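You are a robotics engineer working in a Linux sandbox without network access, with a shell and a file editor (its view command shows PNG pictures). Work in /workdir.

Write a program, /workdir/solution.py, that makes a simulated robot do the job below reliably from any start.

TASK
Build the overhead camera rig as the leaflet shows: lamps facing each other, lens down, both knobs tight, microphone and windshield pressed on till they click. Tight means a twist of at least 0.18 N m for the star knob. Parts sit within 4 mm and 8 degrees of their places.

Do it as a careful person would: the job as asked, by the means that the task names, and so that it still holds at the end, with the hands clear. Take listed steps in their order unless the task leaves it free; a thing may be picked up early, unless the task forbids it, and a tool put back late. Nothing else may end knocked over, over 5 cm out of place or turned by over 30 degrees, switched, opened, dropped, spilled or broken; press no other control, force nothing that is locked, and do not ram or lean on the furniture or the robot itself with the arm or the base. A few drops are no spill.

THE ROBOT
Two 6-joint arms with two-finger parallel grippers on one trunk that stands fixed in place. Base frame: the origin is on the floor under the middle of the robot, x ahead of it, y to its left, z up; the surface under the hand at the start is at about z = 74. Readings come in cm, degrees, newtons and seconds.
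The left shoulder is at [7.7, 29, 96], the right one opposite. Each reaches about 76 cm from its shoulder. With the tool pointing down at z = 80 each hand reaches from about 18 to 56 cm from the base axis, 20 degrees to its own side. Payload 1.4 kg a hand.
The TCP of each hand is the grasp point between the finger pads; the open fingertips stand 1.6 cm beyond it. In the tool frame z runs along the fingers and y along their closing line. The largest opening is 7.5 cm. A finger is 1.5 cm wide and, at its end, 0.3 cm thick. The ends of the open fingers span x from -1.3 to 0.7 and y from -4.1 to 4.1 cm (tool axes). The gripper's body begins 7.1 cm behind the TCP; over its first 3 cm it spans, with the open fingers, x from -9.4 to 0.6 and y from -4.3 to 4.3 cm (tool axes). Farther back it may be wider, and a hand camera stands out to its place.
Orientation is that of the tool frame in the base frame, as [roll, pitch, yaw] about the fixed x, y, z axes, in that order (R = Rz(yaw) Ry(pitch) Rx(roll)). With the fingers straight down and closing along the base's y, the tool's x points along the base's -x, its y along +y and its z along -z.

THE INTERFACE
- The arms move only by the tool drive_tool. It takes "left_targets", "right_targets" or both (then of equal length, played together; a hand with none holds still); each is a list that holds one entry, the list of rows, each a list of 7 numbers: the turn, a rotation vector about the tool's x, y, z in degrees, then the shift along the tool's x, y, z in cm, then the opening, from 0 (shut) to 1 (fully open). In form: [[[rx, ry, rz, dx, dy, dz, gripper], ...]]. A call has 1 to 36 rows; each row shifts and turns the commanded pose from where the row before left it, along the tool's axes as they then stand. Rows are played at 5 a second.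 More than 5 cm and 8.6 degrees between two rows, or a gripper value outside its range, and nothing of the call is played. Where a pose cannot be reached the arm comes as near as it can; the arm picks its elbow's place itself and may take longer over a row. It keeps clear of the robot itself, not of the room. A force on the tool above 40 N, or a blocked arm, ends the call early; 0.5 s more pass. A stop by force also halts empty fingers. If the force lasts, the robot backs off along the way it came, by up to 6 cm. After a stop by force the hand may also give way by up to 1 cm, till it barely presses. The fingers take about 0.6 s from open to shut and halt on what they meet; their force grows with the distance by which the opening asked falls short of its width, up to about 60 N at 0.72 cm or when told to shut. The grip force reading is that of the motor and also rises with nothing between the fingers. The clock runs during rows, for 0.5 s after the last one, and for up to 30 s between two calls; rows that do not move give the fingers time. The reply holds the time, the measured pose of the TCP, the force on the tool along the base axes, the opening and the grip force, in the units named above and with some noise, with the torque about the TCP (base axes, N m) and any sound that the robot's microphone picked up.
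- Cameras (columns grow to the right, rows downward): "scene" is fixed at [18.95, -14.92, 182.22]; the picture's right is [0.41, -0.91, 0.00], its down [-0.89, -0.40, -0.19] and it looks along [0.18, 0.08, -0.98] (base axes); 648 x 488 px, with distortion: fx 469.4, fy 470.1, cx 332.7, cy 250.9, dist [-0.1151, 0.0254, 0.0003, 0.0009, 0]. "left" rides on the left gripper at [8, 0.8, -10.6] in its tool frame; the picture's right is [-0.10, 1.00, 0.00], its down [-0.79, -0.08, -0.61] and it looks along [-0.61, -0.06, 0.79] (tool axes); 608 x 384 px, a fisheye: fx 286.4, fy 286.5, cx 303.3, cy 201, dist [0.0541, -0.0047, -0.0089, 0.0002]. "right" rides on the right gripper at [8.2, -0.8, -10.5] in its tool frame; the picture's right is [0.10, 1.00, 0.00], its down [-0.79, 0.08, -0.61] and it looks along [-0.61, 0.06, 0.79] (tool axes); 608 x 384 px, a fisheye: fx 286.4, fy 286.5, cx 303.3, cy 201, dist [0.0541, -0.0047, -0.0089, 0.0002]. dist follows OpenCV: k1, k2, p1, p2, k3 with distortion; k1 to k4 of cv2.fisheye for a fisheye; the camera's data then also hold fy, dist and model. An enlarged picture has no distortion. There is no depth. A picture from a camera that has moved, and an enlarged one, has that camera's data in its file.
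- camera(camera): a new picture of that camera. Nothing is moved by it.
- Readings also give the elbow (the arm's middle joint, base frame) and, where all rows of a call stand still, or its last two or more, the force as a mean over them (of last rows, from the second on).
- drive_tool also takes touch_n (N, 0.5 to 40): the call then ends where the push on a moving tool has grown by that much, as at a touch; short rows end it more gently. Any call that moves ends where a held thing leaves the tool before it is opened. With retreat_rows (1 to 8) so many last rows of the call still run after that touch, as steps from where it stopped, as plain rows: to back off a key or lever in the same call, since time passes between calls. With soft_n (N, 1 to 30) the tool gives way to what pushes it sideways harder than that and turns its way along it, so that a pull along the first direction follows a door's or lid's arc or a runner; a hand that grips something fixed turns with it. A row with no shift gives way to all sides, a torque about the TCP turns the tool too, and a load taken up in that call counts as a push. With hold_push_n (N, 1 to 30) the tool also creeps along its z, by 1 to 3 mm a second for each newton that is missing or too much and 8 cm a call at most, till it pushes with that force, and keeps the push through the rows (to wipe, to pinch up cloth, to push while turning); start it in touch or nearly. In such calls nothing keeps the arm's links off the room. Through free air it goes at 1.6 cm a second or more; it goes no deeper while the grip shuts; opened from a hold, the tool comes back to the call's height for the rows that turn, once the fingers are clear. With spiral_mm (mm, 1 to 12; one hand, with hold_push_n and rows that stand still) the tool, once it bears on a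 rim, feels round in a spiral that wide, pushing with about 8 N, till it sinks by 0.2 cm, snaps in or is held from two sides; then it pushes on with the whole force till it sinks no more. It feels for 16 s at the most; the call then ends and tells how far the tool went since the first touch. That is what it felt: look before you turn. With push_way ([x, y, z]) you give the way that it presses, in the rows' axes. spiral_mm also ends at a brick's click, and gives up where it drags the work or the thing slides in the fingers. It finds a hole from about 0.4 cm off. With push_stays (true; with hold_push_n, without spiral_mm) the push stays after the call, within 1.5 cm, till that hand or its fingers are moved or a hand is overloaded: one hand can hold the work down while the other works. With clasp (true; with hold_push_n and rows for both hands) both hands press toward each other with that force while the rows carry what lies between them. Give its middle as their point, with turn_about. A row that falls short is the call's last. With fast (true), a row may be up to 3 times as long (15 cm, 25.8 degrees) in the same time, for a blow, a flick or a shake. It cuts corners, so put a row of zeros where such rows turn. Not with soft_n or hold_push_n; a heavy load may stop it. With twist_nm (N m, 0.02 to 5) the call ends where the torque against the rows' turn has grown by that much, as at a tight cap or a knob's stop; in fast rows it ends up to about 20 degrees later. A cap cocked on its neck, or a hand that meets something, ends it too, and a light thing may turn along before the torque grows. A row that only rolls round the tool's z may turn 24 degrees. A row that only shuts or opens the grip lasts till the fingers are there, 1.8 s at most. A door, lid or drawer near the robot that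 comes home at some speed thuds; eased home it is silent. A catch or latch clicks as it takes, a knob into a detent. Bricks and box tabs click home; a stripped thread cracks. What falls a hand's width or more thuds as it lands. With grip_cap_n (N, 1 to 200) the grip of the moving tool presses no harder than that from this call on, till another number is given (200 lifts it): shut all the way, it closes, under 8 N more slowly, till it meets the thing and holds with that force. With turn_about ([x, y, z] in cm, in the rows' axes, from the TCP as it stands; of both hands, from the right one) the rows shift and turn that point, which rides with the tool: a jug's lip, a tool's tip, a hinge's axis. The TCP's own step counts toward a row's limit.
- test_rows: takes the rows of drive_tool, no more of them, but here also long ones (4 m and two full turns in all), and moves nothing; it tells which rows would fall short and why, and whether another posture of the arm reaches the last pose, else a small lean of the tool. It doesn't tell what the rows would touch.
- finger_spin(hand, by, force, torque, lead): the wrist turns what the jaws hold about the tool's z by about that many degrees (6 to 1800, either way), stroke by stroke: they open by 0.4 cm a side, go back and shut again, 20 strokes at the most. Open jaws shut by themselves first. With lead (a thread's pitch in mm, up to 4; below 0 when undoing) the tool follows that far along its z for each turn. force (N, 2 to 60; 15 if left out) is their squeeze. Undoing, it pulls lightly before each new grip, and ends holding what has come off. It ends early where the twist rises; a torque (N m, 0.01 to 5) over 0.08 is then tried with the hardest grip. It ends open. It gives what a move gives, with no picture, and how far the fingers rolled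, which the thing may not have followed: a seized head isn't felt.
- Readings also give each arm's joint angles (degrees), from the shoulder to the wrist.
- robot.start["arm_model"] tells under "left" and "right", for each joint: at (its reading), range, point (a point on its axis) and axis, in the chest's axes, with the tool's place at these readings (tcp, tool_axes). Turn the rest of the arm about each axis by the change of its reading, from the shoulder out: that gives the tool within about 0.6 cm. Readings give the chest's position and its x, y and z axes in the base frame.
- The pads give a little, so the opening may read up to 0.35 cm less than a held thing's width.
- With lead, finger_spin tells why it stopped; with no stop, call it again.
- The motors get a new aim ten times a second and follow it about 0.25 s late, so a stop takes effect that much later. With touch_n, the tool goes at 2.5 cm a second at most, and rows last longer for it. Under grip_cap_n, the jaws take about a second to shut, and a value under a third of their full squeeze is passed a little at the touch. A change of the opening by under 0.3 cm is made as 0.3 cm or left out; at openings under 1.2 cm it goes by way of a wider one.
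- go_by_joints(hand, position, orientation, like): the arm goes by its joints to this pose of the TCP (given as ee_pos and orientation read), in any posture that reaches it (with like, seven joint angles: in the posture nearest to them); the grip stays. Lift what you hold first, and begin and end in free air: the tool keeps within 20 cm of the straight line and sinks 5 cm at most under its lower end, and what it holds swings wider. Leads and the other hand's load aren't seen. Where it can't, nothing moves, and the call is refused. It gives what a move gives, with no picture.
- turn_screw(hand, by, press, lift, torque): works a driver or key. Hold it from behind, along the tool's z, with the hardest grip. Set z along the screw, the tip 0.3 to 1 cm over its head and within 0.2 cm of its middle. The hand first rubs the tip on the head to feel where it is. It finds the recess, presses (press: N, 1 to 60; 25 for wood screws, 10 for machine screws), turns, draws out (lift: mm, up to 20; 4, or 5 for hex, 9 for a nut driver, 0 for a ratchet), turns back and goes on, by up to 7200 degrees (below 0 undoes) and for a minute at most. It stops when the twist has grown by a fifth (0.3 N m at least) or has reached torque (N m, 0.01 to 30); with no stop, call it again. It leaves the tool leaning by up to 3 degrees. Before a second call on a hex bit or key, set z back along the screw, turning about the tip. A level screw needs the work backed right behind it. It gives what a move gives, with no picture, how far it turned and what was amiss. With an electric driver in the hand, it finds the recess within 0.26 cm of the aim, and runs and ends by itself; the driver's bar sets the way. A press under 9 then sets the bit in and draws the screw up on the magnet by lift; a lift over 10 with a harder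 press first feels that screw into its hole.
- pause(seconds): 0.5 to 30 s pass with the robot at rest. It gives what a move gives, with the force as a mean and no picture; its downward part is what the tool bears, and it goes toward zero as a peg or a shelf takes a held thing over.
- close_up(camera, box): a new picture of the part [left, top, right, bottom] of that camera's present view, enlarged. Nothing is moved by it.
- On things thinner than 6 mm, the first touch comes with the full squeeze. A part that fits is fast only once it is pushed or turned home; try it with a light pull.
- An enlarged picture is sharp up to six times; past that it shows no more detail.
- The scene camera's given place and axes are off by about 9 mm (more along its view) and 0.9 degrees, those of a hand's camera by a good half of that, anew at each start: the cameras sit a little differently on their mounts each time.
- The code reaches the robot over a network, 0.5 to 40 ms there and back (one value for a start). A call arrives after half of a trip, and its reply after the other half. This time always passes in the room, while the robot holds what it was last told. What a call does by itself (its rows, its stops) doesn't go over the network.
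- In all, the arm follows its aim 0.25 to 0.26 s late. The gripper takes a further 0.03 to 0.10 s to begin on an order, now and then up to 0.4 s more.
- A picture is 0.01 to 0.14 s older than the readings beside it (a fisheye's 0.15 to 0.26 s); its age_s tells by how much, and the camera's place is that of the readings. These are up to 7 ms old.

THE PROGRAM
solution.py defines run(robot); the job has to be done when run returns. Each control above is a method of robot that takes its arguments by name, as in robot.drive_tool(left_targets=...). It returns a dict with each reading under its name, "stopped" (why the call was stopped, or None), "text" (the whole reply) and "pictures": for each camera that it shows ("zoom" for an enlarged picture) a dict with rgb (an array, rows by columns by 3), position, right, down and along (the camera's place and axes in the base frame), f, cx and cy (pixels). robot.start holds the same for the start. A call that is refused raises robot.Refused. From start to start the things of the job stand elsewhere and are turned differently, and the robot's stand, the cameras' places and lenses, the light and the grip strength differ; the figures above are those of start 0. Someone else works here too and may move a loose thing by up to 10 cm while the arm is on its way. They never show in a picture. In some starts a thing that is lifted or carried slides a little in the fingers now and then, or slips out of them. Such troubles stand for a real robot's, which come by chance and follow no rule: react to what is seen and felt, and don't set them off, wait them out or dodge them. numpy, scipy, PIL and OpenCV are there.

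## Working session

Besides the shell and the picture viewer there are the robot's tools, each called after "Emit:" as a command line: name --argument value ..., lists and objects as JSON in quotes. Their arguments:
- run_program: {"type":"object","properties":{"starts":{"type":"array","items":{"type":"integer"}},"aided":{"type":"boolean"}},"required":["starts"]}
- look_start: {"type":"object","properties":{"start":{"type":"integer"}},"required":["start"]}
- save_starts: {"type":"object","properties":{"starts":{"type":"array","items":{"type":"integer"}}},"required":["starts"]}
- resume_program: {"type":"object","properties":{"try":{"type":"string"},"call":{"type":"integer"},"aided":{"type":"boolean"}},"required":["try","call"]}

Start 0 reads:
time_s: 0.0
left_ee_pos: [30.35, 13.75, 100.37]
left_orientation: [-179.6, -0.1, 179.8]
left_force: [-0.3, 0.0, 0.1]
left_torque: [-0.03, 0.03, 0.01]
left_finger_gap: 7.49
left_grasp_force: 0.1
left_joint angles: [29.3, 12.9, 0.0, 84.7, 82.2, 89.6, 29.2]
left_elbow: [12.91, 26.11, 121.7]
right_ee_pos: [30.44, -13.84, 96.13]
right_orientation: [179.7, 0.0, 180.0]
right_force: [-0.5, 0.1, 0.3]
right_torque: [-0.03, 0.05, -0.03]
right_finger_gap: 7.49
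right_grasp_force: 0.0
right_joint angles: [29.1, 12.7, 0.0, 94.6, 72.5, 89.7, 29.2]
right_elbow: [12.78, -26.19, 121.82]
chest position: [0.01, -0.0, 96.0]
chest axes: [[1.0, 0.0, 0.0], [0.0, 1.0, 0.0], [0.0, 0.0, 1.0]]
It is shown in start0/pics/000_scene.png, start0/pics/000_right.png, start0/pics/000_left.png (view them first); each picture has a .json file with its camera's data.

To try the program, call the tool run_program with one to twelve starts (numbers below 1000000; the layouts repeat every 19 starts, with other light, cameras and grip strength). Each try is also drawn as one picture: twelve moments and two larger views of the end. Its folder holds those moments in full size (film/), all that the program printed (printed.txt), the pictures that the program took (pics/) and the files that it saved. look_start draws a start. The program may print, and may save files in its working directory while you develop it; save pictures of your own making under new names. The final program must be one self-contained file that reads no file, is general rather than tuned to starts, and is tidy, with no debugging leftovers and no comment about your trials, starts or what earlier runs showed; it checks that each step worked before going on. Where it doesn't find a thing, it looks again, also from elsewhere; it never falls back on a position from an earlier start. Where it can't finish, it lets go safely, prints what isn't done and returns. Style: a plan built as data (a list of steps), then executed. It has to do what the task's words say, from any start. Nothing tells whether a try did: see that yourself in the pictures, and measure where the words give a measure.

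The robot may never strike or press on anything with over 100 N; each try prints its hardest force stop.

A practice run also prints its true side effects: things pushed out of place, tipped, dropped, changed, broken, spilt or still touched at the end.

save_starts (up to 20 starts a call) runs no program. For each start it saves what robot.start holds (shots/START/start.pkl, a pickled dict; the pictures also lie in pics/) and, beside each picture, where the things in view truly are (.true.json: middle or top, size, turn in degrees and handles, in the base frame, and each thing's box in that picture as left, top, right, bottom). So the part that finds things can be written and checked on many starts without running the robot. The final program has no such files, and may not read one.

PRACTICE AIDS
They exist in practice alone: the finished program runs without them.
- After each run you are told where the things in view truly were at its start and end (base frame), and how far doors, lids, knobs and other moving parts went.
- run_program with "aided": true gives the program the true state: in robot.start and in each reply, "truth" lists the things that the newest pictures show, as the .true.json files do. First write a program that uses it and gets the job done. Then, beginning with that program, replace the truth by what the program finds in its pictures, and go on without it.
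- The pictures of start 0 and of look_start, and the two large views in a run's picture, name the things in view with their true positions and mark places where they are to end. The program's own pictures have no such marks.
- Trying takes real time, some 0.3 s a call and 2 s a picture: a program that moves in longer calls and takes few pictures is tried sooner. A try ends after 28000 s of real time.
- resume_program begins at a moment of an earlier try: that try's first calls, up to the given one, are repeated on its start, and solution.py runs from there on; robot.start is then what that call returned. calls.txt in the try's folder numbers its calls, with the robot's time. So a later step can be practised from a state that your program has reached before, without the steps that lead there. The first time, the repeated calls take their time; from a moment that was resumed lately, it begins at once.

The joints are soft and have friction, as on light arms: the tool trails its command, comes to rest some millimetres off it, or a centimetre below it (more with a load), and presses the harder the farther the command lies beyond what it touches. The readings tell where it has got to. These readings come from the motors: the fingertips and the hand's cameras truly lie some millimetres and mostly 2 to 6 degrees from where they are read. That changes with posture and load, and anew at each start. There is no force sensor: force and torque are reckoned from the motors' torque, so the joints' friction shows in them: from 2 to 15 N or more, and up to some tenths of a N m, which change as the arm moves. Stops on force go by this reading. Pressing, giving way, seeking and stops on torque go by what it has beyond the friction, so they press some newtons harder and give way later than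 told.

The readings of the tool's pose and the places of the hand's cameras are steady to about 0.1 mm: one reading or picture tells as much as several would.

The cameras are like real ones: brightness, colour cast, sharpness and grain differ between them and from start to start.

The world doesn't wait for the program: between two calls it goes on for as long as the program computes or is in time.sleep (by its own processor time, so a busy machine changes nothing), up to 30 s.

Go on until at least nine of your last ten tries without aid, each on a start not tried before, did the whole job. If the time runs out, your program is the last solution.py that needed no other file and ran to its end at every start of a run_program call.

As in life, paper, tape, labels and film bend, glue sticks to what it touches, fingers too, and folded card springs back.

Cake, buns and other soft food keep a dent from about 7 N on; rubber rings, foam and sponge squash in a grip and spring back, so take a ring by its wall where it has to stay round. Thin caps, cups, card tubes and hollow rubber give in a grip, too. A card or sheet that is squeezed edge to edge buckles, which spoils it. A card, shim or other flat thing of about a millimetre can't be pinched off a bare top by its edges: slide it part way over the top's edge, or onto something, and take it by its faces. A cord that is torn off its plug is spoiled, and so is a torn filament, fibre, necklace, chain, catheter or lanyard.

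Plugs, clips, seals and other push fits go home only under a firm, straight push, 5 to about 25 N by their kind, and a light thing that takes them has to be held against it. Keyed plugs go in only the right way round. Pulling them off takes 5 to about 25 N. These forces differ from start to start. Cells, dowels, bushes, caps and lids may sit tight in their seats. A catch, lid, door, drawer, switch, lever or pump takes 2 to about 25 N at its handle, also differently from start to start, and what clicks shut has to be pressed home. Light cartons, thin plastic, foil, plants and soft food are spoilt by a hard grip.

```bash
cd /workdir && ls -laR . | head -50 && cat start0/pics/*.json && nproc && free -g && python3 -c "import cv2, numpy, scipy; print(cv2.__version__, numpy.__version__, scipy.__version__)"; python3 --version
```

```text
.:
total 16
drwxr-xr-x  4 agent agent 4096 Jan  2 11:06 .
drwxr-xr-x 22 root  root  4096 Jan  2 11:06 ..
drwxr-xr-x  2 agent agent 4096 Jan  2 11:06 pics
drwxr-xr-x  3 agent agent 4096 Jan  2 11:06 start0

./pics:
total 8
drwxr-xr-x 2 agent agent 4096 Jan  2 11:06 .
drwxr-xr-x 4 agent agent 4096 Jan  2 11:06 ..

./start0:
total 12
drwxr-xr-x 3 agent agent 4096 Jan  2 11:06 .
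drwxr-xr-x 4 agent agent 4096 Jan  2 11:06 ..
drwxr-xr-x 2 agent agent 4096 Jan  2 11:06 pics

./start0/pics:
total 1056
drwxr-xr-x 2 agent agent   4096 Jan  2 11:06 .
drwxr-xr-x 3 agent agent   4096 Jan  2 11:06 ..
-rw-r--r-- 1 agent agent    273 Jan  1  1970 000_left.json
-rw-r--r-- 1 agent agent 286253 Jan  1  1970 000_left.png
-rw-r--r-- 1 agent agent    273 Jan  1  1970 000_right.json
-rw-r--r-- 1 agent agent 321311 Jan  1  1970 000_right.png
-rw-r--r-- 1 agent agent    274 Jan  1  1970 000_scene.json
-rw-r--r-- 1 agent agent 446678 Jan  1  1970 000_scene.png
{"position": [22.46, 14.62, 111.0], "right": [0.1026, 0.9947, -0.0071], "down": [0.7883, -0.0769, 0.6105], "along": [0.6067, -0.0682, -0.792], "f": 286.4, "cx": 303.3, "cy": 201.0, "fy": 286.5, "dist": [0.0541, -0.0047, -0.0089, 0.0002], "model": "fisheye", "age_s": 0.203}{"position": [22.26, -14.77, 106.56], "right": [-0.095, 0.9955, 0.0065], "down": [0.7877, 0.0712, 0.6119], "along": [0.6087, 0.0633, -0.7909], "f": 286.4, "cx": 303.3, "cy": 201.0, "fy": 286.5, "dist": [0.0541, -0.0047, -0.0089, 0.0002], "model": "fisheye", "age_s": 0.212}{"position": [18.95, -14.92, 182.22], "right": [0.4109, -0.9117, 0.0], "down": [-0.8947, -0.4032, -0.1924], "along": [0.1754, 0.079, -0.9813], "f": 469.4, "cx": 332.7, "cy": 250.9, "fy": 470.1, "dist": [-0.1151, 0.0254, 0.0003, 0.0009, 0], "model": "radial", "age_s": 0.018}2
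               total        used        free      shared  buff/cache   available
Mem:               3           0           3           0           0           3
Swap:              0           0           0
4.12.0 2.3.5 1.16.1
Python 3.13.15
```

View /workdir/start0/pics/000_scene.png

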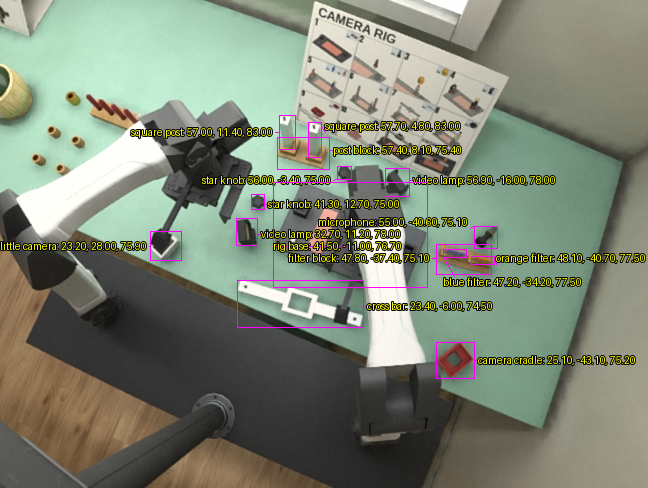

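View /workdir/start0/pics/000_right.png

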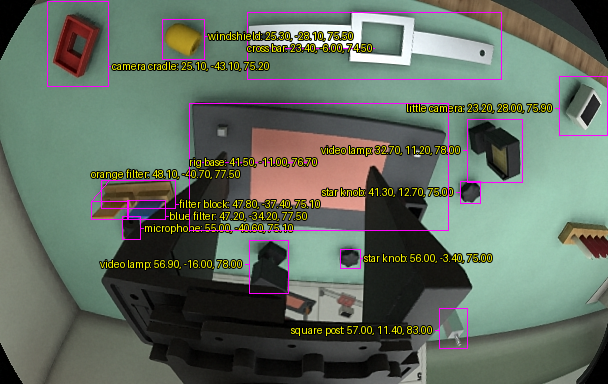

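View /workdir/start0/pics/000_left.png

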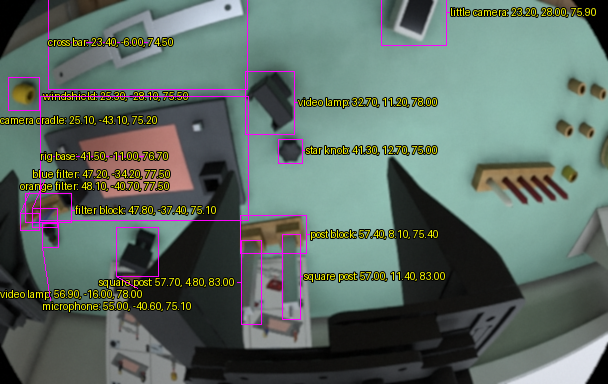

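Emit:
save_starts --starts '[0,1,2,3,4,5,6,7,8,9,10,11,12,13,14,15,16,17,18]'

```text
shots/0: start.pkl, pics/000_scene.true.json, pics/000_right.true.json, pics/000_left.true.json
shots/1: start.pkl, pics/000_scene.true.json, pics/000_right.true.json, pics/000_left.true.json
shots/2: start.pkl, pics/000_scene.true.json, pics/000_right.true.json, pics/000_left.true.json
shots/3: start.pkl, pics/000_scene.true.json, pics/000_right.true.json, pics/000_left.true.json
shots/4: start.pkl, pics/000_scene.true.json, pics/000_right.true.json, pics/000_left.true.json
shots/5: start.pkl, pics/000_scene.true.json, pics/000_right.true.json, pics/000_left.true.json
shots/6: start.pkl, pics/000_scene.true.json, pics/000_right.true.json, pics/000_left.true.json
shots/7: start.pkl, pics/000_scene.true.json, pics/000_right.true.json, pics/000_left.true.json
shots/8: start.pkl, pics/000_scene.true.json, pics/000_right.true.json, pics/000_left.true.json
shots/9: start.pkl, pics/000_scene.true.json, pics/000_right.true.json, pics/000_left.true.json
shots/10: start.pkl, pics/000_scene.true.json, pics/000_right.true.json, pics/000_left.true.json
shots/11: start.pkl, pics/000_scene.true.json, pics/000_right.true.json, pics/000_left.true.json
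shots/12: start.pkl, pics/000_scene.true.json, pics/000_right.true.json, pics/000_left.true.json
shots/13: start.pkl, pics/000_scene.true.json, pics/000_right.true.json, pics/000_left.true.json
shots/14: start.pkl, pics/000_scene.true.json, pics/000_right.true.json, pics/000_left.true.json
shots/15: start.pkl, pics/000_scene.true.json, pics/000_right.true.json, pics/000_left.true.json
shots/16: start.pkl, pics/000_scene.true.json, pics/000_right.true.json, pics/000_left.true.json
shots/17: start.pkl, pics/000_scene.true.json, pics/000_right.true.json, pics/000_left.true.json
shots/18: start.pkl, pics/000_scene.true.json, pics/000_right.true.json, pics/000_left.true.json
```

```bash
cd /workdir && cat > solution.py <<'EOF'
import numpy as np
from PIL import Image
def run(robot):
    print({k:(v if k!='pictures' else list(v)) for k,v in robot.start.items()})
    print([m for m in dir(robot) if not m.startswith('__')])
    for i,box in enumerate([[290,0,520,190],[300,0,410,90],[400,30,510,120],[290,60,400,150],[380,90,490,180]]):
        r=robot.close_up(camera='scene',box=box)
        print(r['text'])
        p=r['pictures']['zoom']
        print({k:(v if k!='rgb' else v.shape) for k,v in p.items()})
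EOF
```

```text
(no output)
```

Emit:
run_program --starts '[0]' --aided true

```text
start 0: the program ran to its end; ended at 0 s after 5 calls; force stops 0; side effects: none; picture: runs/002_start0/film.png
truly, at the start (base frame, cm): square post middle [57.0, 11.4, 83.0], turned -84.0 degrees; video lamp middle [32.7, 11.2, 78.0], turned 32.0 degrees; orange filter middle [48.1, -40.7, 77.5], turned -82.0 degrees; square post middle [57.7, 4.8, 83.0], turned -84.0 degrees; video lamp middle [56.9, -16.0, 78.0], turned 56.0 degrees; blue filter middle [47.2, -34.2, 77.5], turned -82.0 degrees; cross bar middle [23.4, -6.0, 74.5], turned -83.0 degrees; camera cradle middle [25.1, -43.1, 75.2], turned 150.0 degrees; little camera middle [23.2, 28.0, 75.9], turned -18.0 degrees; star knob middle [41.3, 12.7, 75.0], turned 179.0 degrees; star knob middle [56.0, -3.4, 75.0], turned 31.0 degrees; microphone middle [55.0, -40.6, 75.1], turned -25.0 degrees; windshield middle [25.3, -28.1, 75.5], turned -116.0 degrees; rig base middle [41.5, -11.0, 76.7], turned -90.0 degrees; filter block middle [47.8, -37.4, 75.1], turned -82.0 degrees; post block middle [57.4, 8.1, 75.4], turned -84.0 degrees
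truly, at the end (base frame, cm): square post middle [57.0, 11.4, 83.0], turned -84.0 degrees; video lamp middle [32.7, 11.2, 78.0], turned 32.0 degrees; orange filter middle [48.1, -40.7, 77.5], turned -82.0 degrees; square post middle [57.7, 4.8, 83.0], turned -84.0 degrees; video lamp middle [56.9, -16.0, 78.0], turned 56.0 degrees; blue filter middle [47.2, -34.2, 77.5], turned -82.0 degrees; cross bar middle [23.4, -6.0, 74.5], turned -83.0 degrees; camera cradle middle [25.1, -43.1, 75.2], turned 150.0 degrees; little camera middle [23.2, 28.0, 75.9], turned -18.0 degrees; star knob middle [41.3, 12.7, 75.0], turned 179.0 degrees; star knob middle [56.0, -3.4, 75.0], turned 31.0 degrees; microphone middle [55.0, -40.6, 75.1], turned -25.0 degrees; windshield middle [25.3, -28.1, 75.5], turned -116.0 degrees; rig base middle [41.5, -11.0, 76.7], turned -90.0 degrees; filter block middle [47.8, -37.4, 75.1], turned -82.0 degrees; post block middle [57.4, 8.1, 75.4], turned -84.0 degrees
717, 0.0], [0.8717, -0.4901, 0.0023], [0.0016, 0.0077, 1.0]], 'slides': [False, False, False, False, False, False, False], 'tcp': [30.34, 13.72, 4.39], 'tool_axes': [[-1.0, 0.0032, 0.0016], [0.0032, 1.0, -0.0077], [-0.0016, -0.0077, -1.0]]}, 'right': {'at': [29.12, 12.73, 0.0, 94.64, 72.47, 89.72, 29.15], 'range': [[-148.0, 173.0], [-88.0, 118.0], [0.0, 0.0], [2.0, 175.0], [-88.0, 88.0], [2.0, 178.0], [-118.0, 118.0]], 'point': [[6.0, -30.0, -4.09], [7.75, -29.02, 0.0], [7.75, -29.02, 0.0], [12.83, -26.19, 25.75], [34.82, -13.95, 24.16], [38.29, -12.01, 16.77], [34.84, -13.92, 13.23]], 'axis': [[0.0, 0.0, 1.0], [-0.4866, 0.8736, 0.0], [0.0, 0.0, 0.0], [-0.4866, 0.8736, 0.0], [-0.4866, 0.8736, 0.0], [-0.8736, -0.4866, -0.0029], [0.0001, 0.0057, -1.0]], 'slides': [False, False, False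, False, False, False, False], 'tcp': [30.44, -13.84, 0.13], 'tool_axes': [[-1.0, 0.0007, -0.0001], [0.0007, 1.0, 0.0057], [0.0001, 0.0057, -1.0]]}}}
['Refused', '_answer', '_n', 'start']
2.40 times; it has an f, cx and cy of its own
{'position': array([ 18.95, -14.92, 182.22]), 'right': array([ 0.4109, -0.9117,  0.    ]), 'down': array([-0.8947, -0.4032, -0.1924]), 'along': array([ 0.1754,  0.079 , -0.9813]), 'f': 1128.9, 'cx': 140.4, 'cy': 634.2, 'age_s': 0.025, 'rgb': (488, 648, 3)}
5.03 times; it has an f, cx and cy of its own
{'position': array([ 18.95, -14.92, 182.22]), 'right': array([ 0.4109, -0.9117,  0.    ]), 'down': array([-0.8947, -0.4032, -0.1924]), 'along': array([ 0.1754,  0.079 , -0.9813]), 'f': 2361.0, 'cx': 208.0, 'cy': 1307.0, 'age_s': 0.035, 'rgb': (488, 648, 3)}
4.98 times; it has an f, cx and cy of its own
{'position': array([ 18.95, -14.92, 182.22]), 'right': array([ 0.4109, -0.9117,  0.    ]), 'down': array([-0.8947, -0.4032, -0.1924]), 'along': array([ 0.1754,  0.079 , -0.9813]), 'f': 2339.1, 'cx': -305.8, 'cy': 1146.5, 'age_s': 0.045, 'rgb': (488, 648, 3)}
5.21 times; it has an f, cx and cy of its own
{'position': array([ 18.95, -14.92, 182.22]), 'right': array([ 0.4109, -0.9117,  0.    ]), 'down': array([-0.8947, -0.4032, -0.1924]), 'along': array([ 0.1754,  0.079 , -0.9813]), 'f': 2447.9, 'cx': 258.5, 'cy': 1015.7, 'age_s': 0.022, 'rgb': (488, 648, 3)}
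5.19 times; it has an f, cx and cy of its own
{'position': array([ 18.95, -14.92, 182.22]), 'right': array([ 0.4109, -0.9117,  0.    ]), 'down': array([-0.8947, -0.4032, -0.1924]), 'along': array([ 0.1754,  0.079 , -0.9813]), 'f': 2436.1, 'cx': -218.0, 'cy': 856.3, 'age_s': 0.032, 'rgb': (488, 648, 3)}
```

```bash
cd /workdir && find runs -type f | head -50; cat runs/002_start0/printed.txt | head -c 6000; echo; cat shots/0/pics/000_scene.true.json; cat runs/002_start0/calls.txt
```

```text
runs/002_start0/film/01_0s.png
runs/002_start0/film/11_0s.png
runs/002_start0/film/09_0s.png
runs/002_start0/film/03_0s.png
runs/002_start0/film/06_0s.png
runs/002_start0/film/02_0s.png
runs/002_start0/film/00_0s.png
runs/002_start0/film/04_0s.png
runs/002_start0/film/10_0s.png
runs/002_start0/film/08_0s.png
runs/002_start0/film/07_0s.png
runs/002_start0/film/05_0s.png
runs/002_start0/calls.txt
runs/002_start0/solution.py
runs/002_start0/printed.txt
runs/002_start0/pics/004_zoom.png
runs/002_start0/pics/000_scene.png
runs/002_start0/pics/003_zoom.json
runs/002_start0/pics/005_zoom.png
runs/002_start0/pics/000_left.json
runs/002_start0/pics/000_left.png
runs/002_start0/pics/002_zoom.json
runs/002_start0/pics/000_scene.json
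runs/002_start0/pics/000_right.png
runs/002_start0/pics/001_zoom.png
runs/002_start0/pics/001_zoom.json
runs/002_start0/pics/004_zoom.json
runs/002_start0/pics/003_zoom.png
runs/002_start0/pics/002_zoom.png
runs/002_start0/pics/005_zoom.json
runs/002_start0/pics/000_right.json
runs/002_start0/film.png
{'stopped': None, 'text': 'time_s: 0.0\nleft_ee_pos: [30.35, 13.75, 100.37]\nleft_orientation: [-179.6, -0.1, 179.8]\nleft_force: [-0.3, 0.0, 0.1]\nleft_torque: [-0.03, 0.03, 0.01]\nleft_finger_gap: 7.49\nleft_grasp_force: 0.1\nleft_joint angles: [29.3, 12.9, 0.0, 84.7, 82.2, 89.6, 29.2]\nleft_elbow: [12.91, 26.11, 121.7]\nright_ee_pos: [30.44, -13.84, 96.13]\nright_orientation: [179.7, 0.0, 180.0]\nright_force: [-0.5, 0.1, 0.3]\nright_torque: [-0.03, 0.05, -0.03]\nright_finger_gap: 7.49\nright_grasp_force: 0.0\nright_joint angles: [29.1, 12.7, 0.0, 94.6, 72.5, 89.7, 29.2]\nright_elbow: [12.78, -26.19, 121.82]\nchest position: [0.01, -0.0, 96.0]\nchest axes: [[1.0, 0.0, 0.0], [0.0, 1.0, 0.0], [0.0, 0.0, 1.0]]', 'time_s': 0.0, 'left_ee_pos': [30.35, 13.75, 100.37], 'left_orientation': [-179.6, -0.1, 179.8], 'left_force': [-0.3, 0.0, 0.1], 'left_torque': [-0.03, 0.03, 0.01], 'left_finger_gap': 7.49, 'left_grasp_force': 0.1, 'left_joint angles': [29.3, 12.9, 0.0, 84.7, 82.2, 89.6, 29.2], 'left_elbow': [12.91, 26.11, 121.7], 'right_ee_pos': [30.44, -13.84, 96.13], 'right_orientation': [179.7, 0.0, 180.0], 'right_force': [-0.5, 0.1, 0.3], 'right_torque': [-0.03, 0.05, -0.03], 'right_finger_gap': 7.49, 'right_grasp_force': 0.0, 'right_joint angles': [29.1, 12.7, 0.0, 94.6, 72.5, 89.7, 29.2], 'right_elbow': [12.78, -26.19, 121.82], 'chest position': [0.01, -0.0, 96.0], 'chest axes': [[1.0, 0.0, 0.0], [0.0, 1.0, 0.0], [0.0, 0.0, 1.0]], 'truth': [{'name': 'square post', 'centre': [57.0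, 11.4, 83.0], 'size': [2.0, 2.0, 16.8], 'yaw': -84.0, 'tilt': 0, 'foot_top_z': [74.6, 91.4]}, {'name': 'video lamp', 'centre': [32.7, 11.2, 78.0], 'size': [5.0, 3.4, 8.0], 'yaw': 32.0, 'tilt': 0, 'foot_top_z': [74.0, 82.0]}, {'name': 'orange filter', 'centre': [48.1, -40.7, 77.5], 'size': [4.2, 0.3, 5.8], 'yaw': -82.0, 'tilt': 3, 'foot_top_z': [74.6, 80.4]}, {'name': 'square post', 'centre': [57.7, 4.8, 83.0], 'size': [2.0, 2.0, 16.8], 'yaw': -84.0, 'tilt': 0, 'foot_top_z': [74.6, 91.4]}, {'name': 'video lamp', 'centre': [56.9, -16.0, 78.0], 'size': [5.0, 3.4, 8.0], 'yaw': 56.0, 'tilt': 0, 'foot_top_z': [74.0, 82.0]}, {'name': 'blue filter', 'centre': [47.2, -34.2, 77.5], 'size': [4.2, 0.3, 5.8], 'yaw': -82.0, 'tilt': 3, 'foot_top_z': [74.6, 80.4]}, {'name': 'cross bar', 'centre': [23.4, -6.0, 74.5], 'size': [29.2, 5.6, 1.0], 'yaw': -83.0, 'tilt': 0, 'foot_top_z': [74.0, 75.0]}, {'name': 'camera cradle', 'centre': [25.1, -43.1, 75.2], 'size': [6.7, 4.9, 2.4], 'yaw': 150.0, 'tilt': 0, 'foot_top_z': [74.0, 76.4]}, {'name': 'little camera', 'centre': [23.2, 28.0, 75.9], 'size': [5.8, 4.0, 3.8], 'yaw': -18.0, 'tilt': 0, 'foot_top_z': [74.0, 77.8]}, {'name': 'star knob', 'centre': [41.3, 12.7, 75.0], 'size': [3.2, 2.8, 2.0], 'yaw': 179.0, 'tilt': 0, 'foot_top_z': [74.0, 76.0]}, {'name': 'star knob', 'centre': [56.0, -3.4, 75.0], 'size': [3.2, 2.8, 2.0], 'yaw': 31.0, 'tilt': 0, 'foot_top_z': [74.0, 76.0]}, {'name': 'microphone', 'centre': [55.0, -40.6, 75.1], 'size': [2.8, 2.8, 6.0], 'yaw': -25.0, 'tilt': 97, 'foot_top_z': [73.4, 76.9]}, {'name': 'windshield', 'centre': [25.3, -28.1, 75.5], 'size': [3.0, 3.0, 3.8], 'yaw': -116.0, 'tilt': 90, 'foot_top_z': [74.0, 77.0]}, {'name': 'rig base', 'centre': [41.5, -11.0, 76.7], 'size': [32.0, 17.0, 5.4], 'yaw': -90.0, 'tilt': 0, 'foot_top_z':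 [74.0, 79.4]}, {'name': 'filter block', 'centre': [47.8, -37.4, 75.1], 'size': [12.4, 4.4, 2.2], 'yaw': -82.0, 'tilt': 0, 'foot_top_z': [74.0, 76.2]}, {'name': 'post block', 'centre': [57.4, 8.1, 75.4], 'size': [11.6, 5.6, 2.8], 'yaw': -84.0, 'tilt': 0, 'foot_top_z': [74.0, 76.8]}], 'pictures': ['scene', 'right', 'left'], 'arm_model': {'left': {'at': [29.34, 12.91, 0.0, 84.75, 82.2, 89.57, 29.16], 'range': [[-148.0, 173.0], [-88.0, 118.0], [0.0, 0.0], [2.0, 175.0], [-88.0, 88.0], [2.0, 178.0], [-118.0, 118.0]], 'point': [[6.0, 30.0, -4.09], [7.74, 29.02, 0.0], [7.74, 29.02, 0.0], [12.88, 26.13, 25.73], [34.75, 13.84, 28.41], [38.21, 11.89, 21.02], [34.76, 13.8, 17.48]], 'axis': [[0.0, 0.0, -1.0], [0.4901, 0.8717, 0.0], [0.0, 0.0, 0.0], [0.4901, 0.8717, 0.0], [0.4901, 0.8717, 0.0], [0.8717, -0.4901, 0.0023], [0.0016, 0.0077, 1.0]], 'slides': [False, False, False, False, False, False, False], 'tcp': [30.34, 13.72, 4.39], 'tool_axes': [[-1.0, 0.0032, 0.0016], [0.0032, 1.0, -0.0077], [-0.0016, -0.0077, -1.0]]}, 'right': {'at': [29.12, 12.73, 0.0, 94.64, 72.47, 89.72, 29.15], 'range': [[-148.0, 173.0], [-88.0, 118.0], [0.0, 0.0], [2.0, 175.0], [-88.0, 88.0], [2.0, 178.0], [-118.0, 118.0]], 'point': [[6.0, -30.0, -4.09], [7.75, -29.02, 0.0], [7.75, -29.02, 0.0], [12.83, -26.19, 25.75], [34.82, -13.95, 24.16], [38.29, -12.01, 16.77], [34.84, -13.92, 13.23]], 'axis': [[0.0, 0.0, 1.0], [-0.4866, 0.8736, 0.0], [0.0, 0.0, 0.0], [-0.4866, 0.8736, 0.0], [-0.4866, 0.8736, 0.0], [-0.8736, -0.4866, -0.0029], [0.0001, 0.0057, -1.0]], 'slides': [False, False, False, False, False, False, False], 'tcp': [30.44, -13.84, 0.13], 'tool_axes': [[-1.0, 0.0007, -0.0001], [0.0007, 1.0, 0.0057], [0.0001, 0.0057, -1.0]]}}}
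['Refused', '_answer', '_n', 'start']
2.40 times; it has an f, cx and cy of its own
{'position': array([ 18.95, -14.92, 182.22]), 'right': array([ 0.4109, -0.9117,  0.    ]), 'down': array([-0.8947, -0.4032, -0.1924]), 'along': array([ 0.1754,  0.079 , -0.9813]), 'f': 1128.9, 'cx': 140.4, 'cy': 634.2, 'age_s': 0.025, 'rgb': (488, 648, 3)}
5.03 times; it has an f, cx and cy of its own
{'position': array([ 18.95, -14.92, 182.22]), 'right': array([ 0.4109, -0.9117,  0.    ]), 'down': array([-0.8947, -0.4032, -0.1924]), 'along': array([ 0.1754,  0.079 , -0.9813]), 'f': 2361.0, 'cx': 208.0, 'cy': 1307.0, 'age_s': 0.035, 'rgb': (488, 648, 3)}
4.98 times; it has an f, cx and cy of its own
{'position': array([ 18.95, -14.92, 182.22]), 'right': array([ 0.4109, -0.9117,  0.    ]), 'down': array([-0.8947, -0.4032, -0.1924]), 'along': array([ 0.1754,  0.079 , -0.9813]), 'f': 2339.1, 'cx': -305.8, 'cy': 1146.5, 'age_s': 0.045, 'rgb': (488, 648, 3)}
5.21 times; it
{"time_s": 0.0, "things": [{"name": "square post", "centre": [57.0, 11.4, 83.0], "size": [2.0, 2.0, 16.8], "yaw": -84.0, "tilt": 0, "foot_top_z": [74.6, 91.4], "box": [279, 115, 295, 149]}, {"name": "video lamp", "centre": [32.7, 11.2, 78.0], "size": [5.0, 3.4, 8.0], "yaw": 32.0, "tilt": 0, "foot_top_z": [74.0, 82.0], "box": [236, 218, 257, 245]}, {"name": "orange filter", "centre": [48.1, -40.7, 77.5], "size": [4.2, 0.3, 5.8], "yaw": -82.0, "tilt": 3, "foot_top_z": [74.6, 80.4], "box": [471, 256, 494, 264]}, {"name": "square post", "centre": [57.7, 4.8, 83.0], "size": [2.0, 2.0, 16.8], "yaw": -84.0, "tilt": 0, "foot_top_z": [74.6, 91.4], "box": [308, 122, 321, 157]}, {"name": "video lamp", "centre": [56.9, -16.0, 78.0], "size": [5.0, 3.4, 8.0], "yaw": 56.0, "tilt": 0, "foot_top_z": [74.0, 82.0], "box": [385, 168, 409, 196]},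 {"name": "blue filter", "centre": [47.2, -34.2, 77.5], "size": [4.2, 0.3, 5.8], "yaw": -82.0, "tilt": 3, "foot_top_z": [74.6, 80.4], "box": [443, 249, 466, 257]}, {"name": "cross bar", "centre": [23.4, -6.0, 74.5], "size": [29.2, 5.6, 1.0], "yaw": -83.0, "tilt": 0, "foot_top_z": [74.0, 75.0], "box": [237, 280, 363, 327]}, {"name": "camera cradle", "centre": [25.1, -43.1, 75.2], "size": [6.7, 4.9, 2.4], "yaw": 150.0, "tilt": 0, "foot_top_z": [74.0, 76.4], "box": [436, 342, 474, 378]}, {"name": "little camera", "centre": [23.2, 28.0, 75.9], "size": [5.8, 4.0, 3.8], "yaw": -18.0, "tilt": 0, "foot_top_z": [74.0, 77.8], "box": [150, 231, 181, 260]}, {"name": "star knob", "centre": [41.3, 12.7, 75.0], "size": [3.2, 2.8, 2.0], "yaw": 179.0, "tilt": 0, "foot_top_z": [74.0, 76.0], "box": [251, 194, 264, 209]}, {"name": "star knob", "centre": [56.0, -3.4, 75.0], "size": [3.2, 2.8, 2.0], "yaw": 31.0, "tilt": 0, "foot_top_z": [74.0, 76.0], "box": [337, 166, 351, 179]}, {"name": "microphone", "centre": [55.0, -40.6, 75.1], "size": [2.8, 2.8, 6.0], "yaw": -25.0, "tilt": 97, "foot_top_z": [73.4, 76.9], "box": [474, 226, 497, 248]}, {"name": "windshield", "centre": [25.3, -28.1, 75.5], "size": [3.0, 3.0, 3.8], "yaw": -116.0, "tilt": 90, "foot_top_z": [74.0, 77.0]}, {"name": "rig base", "centre": [41.5, -11.0, 76.7], "size": [32.0, 17.0, 5.4], "yaw": -90.0, "tilt": 0, "foot_top_z": [74.0, 79.4], "box": [273, 182, 427, 287]}, {"name": "filter block", "centre": [47.8, -37.4, 75.1], "size": [12.4, 4.4, 2.2], "yaw": -82.0, "tilt": 0, "foot_top_z": [74.0, 76.2], "box": [436, 244, 491, 274]}, {"name": "post block", "centre": [57.4, 8.1, 75.4], "size": [11.6, 5.6, 2.8], "yaw": -84.0, "tilt": 0, "foot_top_z": [74.0, 76.8], "box": [277, 137, 329, 169]}]}1 0.0 s close_up
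2 0.1 s close_up
3 0.1 s close_up
4 0.1 s close_up
5 0.1 s close_up
```

View /workdir/runs/002_start0/pics/001_zoom.png

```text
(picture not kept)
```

View /workdir/runs/002_start0/pics/002_zoom.png

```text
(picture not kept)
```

View /workdir/runs/002_start0/pics/003_zoom.png

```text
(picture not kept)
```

View /workdir/runs/002_start0/film.png

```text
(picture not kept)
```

View /workdir/runs/002_start0/pics/004_zoom.png

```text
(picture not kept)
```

View /workdir/runs/002_start0/pics/005_zoom.png

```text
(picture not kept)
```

```bash
cd /workdir && mkdir -p tmp && python3 - <<'EOF'
import pickle, json, numpy as np
from PIL import Image, ImageDraw
ims=[]
for s in range(19):
    d=pickle.load(open(f'shots/{s}/start.pkl','rb'))
    p=d['pictures']['scene']
    im=Image.fromarray(p['rgb']); ImageDraw.Draw(im).text((5,5),str(s),fill=(255,0,0))
    ims.append(im)
    print(s, p['position'], p['along'], p['right'], p['f'], d['left_ee_pos'], d['right_ee_pos'], d['chest position'])
for k in range(0,19,6):
    W=Image.new('RGB',(648*3,488*2))
    for i,im in enumerate(ims[k:k+6]): W.paste(im,(648*(i%3),488*(i//3)))
    W.save(f'tmp/m{k}.png')
EOF
```

```text
0 [ 18.95 -14.92 182.22] [ 0.1754  0.079  -0.9813] [ 0.4109 -0.9117  0.    ] 469.4 [30.35, 13.75, 100.37] [30.44, -13.84, 96.13] [0.01, -0.0, 96.0]
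1 [ -4.   -39.71 160.36] [ 0.4252  0.438  -0.792 ] [ 0.7175 -0.6965  0.    ] 465.7 [24.64, 48.14, 102.37] [32.04, -9.48, 96.08] [-0.0, -0.02, 96.0]
2 [ -5.77 -15.33 209.68] [ 0.3585 -0.0331 -0.9329] [-0.092  -0.9958  0.    ] 601.4 [26.49, 6.85, 99.33] [32.45, -22.38, 96.11] [0.02, -0.0, 95.99]
3 [  2.12 137.23 176.02] [ 0.2147 -0.7956 -0.5666] [-0.9655 -0.2605  0.    ] 601.4 [29.48, 15.78, 100.1] [27.77, -43.95, 95.86] [0.0, 0.01, 96.0]
4 [-49.21  85.74 211.58] [ 0.4652 -0.4945 -0.7342] [-0.7283 -0.6852  0.    ] 601.4 [29.35, 15.86, 98.12] [27.82, -43.69, 95.93] [0.01, 0.02, 96.0]
5 [  1.34  -7.7  180.64] [ 0.3056  0.2028 -0.9303] [ 0.5529 -0.8332  0.    ] 472.0 [32.27, 37.68, 96.02] [30.97, -37.61, 95.83] [-0.0, -0.01, 96.01]
6 [-19.12 102.69 112.76] [ 0.4365 -0.8774 -0.1992] [-0.8953 -0.4454  0.    ] 601.4 [25.97, 8.23, 102.23] [28.54, -17.43, 102.06] [-0.01, 0.0, 95.99]
7 [ 25.1  -37.18 172.23] [ 0.109   0.3393 -0.9344] [ 0.9521 -0.3058  0.    ] 432.6 [35.25, 17.86, 96.19] [30.45, -13.75, 96.12] [0.0, 0.02, 95.99]
8 [ -1.86  78.46 111.2 ] [ 0.4336 -0.8498 -0.2996] [-0.8907 -0.4545  0.    ] 571.3 [29.26, 16.19, 98.8] [29.66, -15.37, 101.81] [-0.0, 0.01, 96.01]
9 [-12.37  98.42 217.  ] [ 0.3072 -0.5379 -0.785 ] [-0.8684 -0.4959  0.    ] 601.4 [33.07, 21.55, 96.16] [29.4, -40.54, 95.54] [0.02, 0.0, 96.01]
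10 [ 21.07 -41.68 179.06] [ 0.2076  0.3438 -0.9158] [ 0.856  -0.5169  0.    ] 444.4 [32.16, 8.56, 96.21] [33.47, -20.9, 96.11] [0.01, 0.01, 96.01]
11 [ 24.03  56.71 165.9 ] [ 0.1934 -0.5491 -0.8131] [-0.9432 -0.3322  0.    ] 580.3 [24.22, 48.67, 100.7] [27.86, -43.49, 95.81] [0.0, 0.01, 95.99]
12 [ 14.07  59.43 143.44] [ 0.3291 -0.6713 -0.6641] [-0.8979 -0.4402  0.    ] 542.6 [25.28, 10.06, 100.88] [35.3, -17.45, 96.02] [-0.01, 0.0, 96.01]
13 [ 11.17 -51.33 164.61] [ 0.3333  0.4664 -0.8194] [ 0.8136 -0.5814  0.    ] 465.6 [25.84, 9.36, 100.24] [34.26, -19.55, 96.07] [-0.02, 0.02, 95.99]
14 [  6.08  67.06 194.25] [ 0.2202 -0.5263 -0.8213] [-0.9225 -0.386   0.    ] 601.4 [31.66, 10.32, 96.15] [25.77, -47.35, 96.01] [0.01, -0.01, 96.02]
15 [  6.3   -2.89 181.98] [ 0.2706  0.0171 -0.9625] [ 0.063 -0.998  0.   ] 508.7 [33.98, 28.4, 96.03] [28.79, -41.91, 98.47] [-0.01, 0.01, 96.01]
16 [  2.     3.83 181.52] [ 0.4341 -0.0109 -0.9008] [-0.0252 -0.9997  0.    ] 483.2 [27.41, 44.69, 101.91] [24.95, -47.84, 95.93] [0.0, -0.01, 96.0]
17 [ 22.41  62.19 158.12] [ 0.2027 -0.6169 -0.7605] [-0.95   -0.3121  0.    ] 596.3 [25.61, 46.85, 96.08] [30.58, -13.4, 99.05] [0.02, -0.0, 95.99]
18 [ 29.27  67.7  140.67] [ 0.2065 -0.7307 -0.6507] [-0.9623 -0.2719  0.    ] 494.5 [29.97, 14.92, 98.48] [26.55, -45.64, 96.02] [0.01, -0.02, 96.02]
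```

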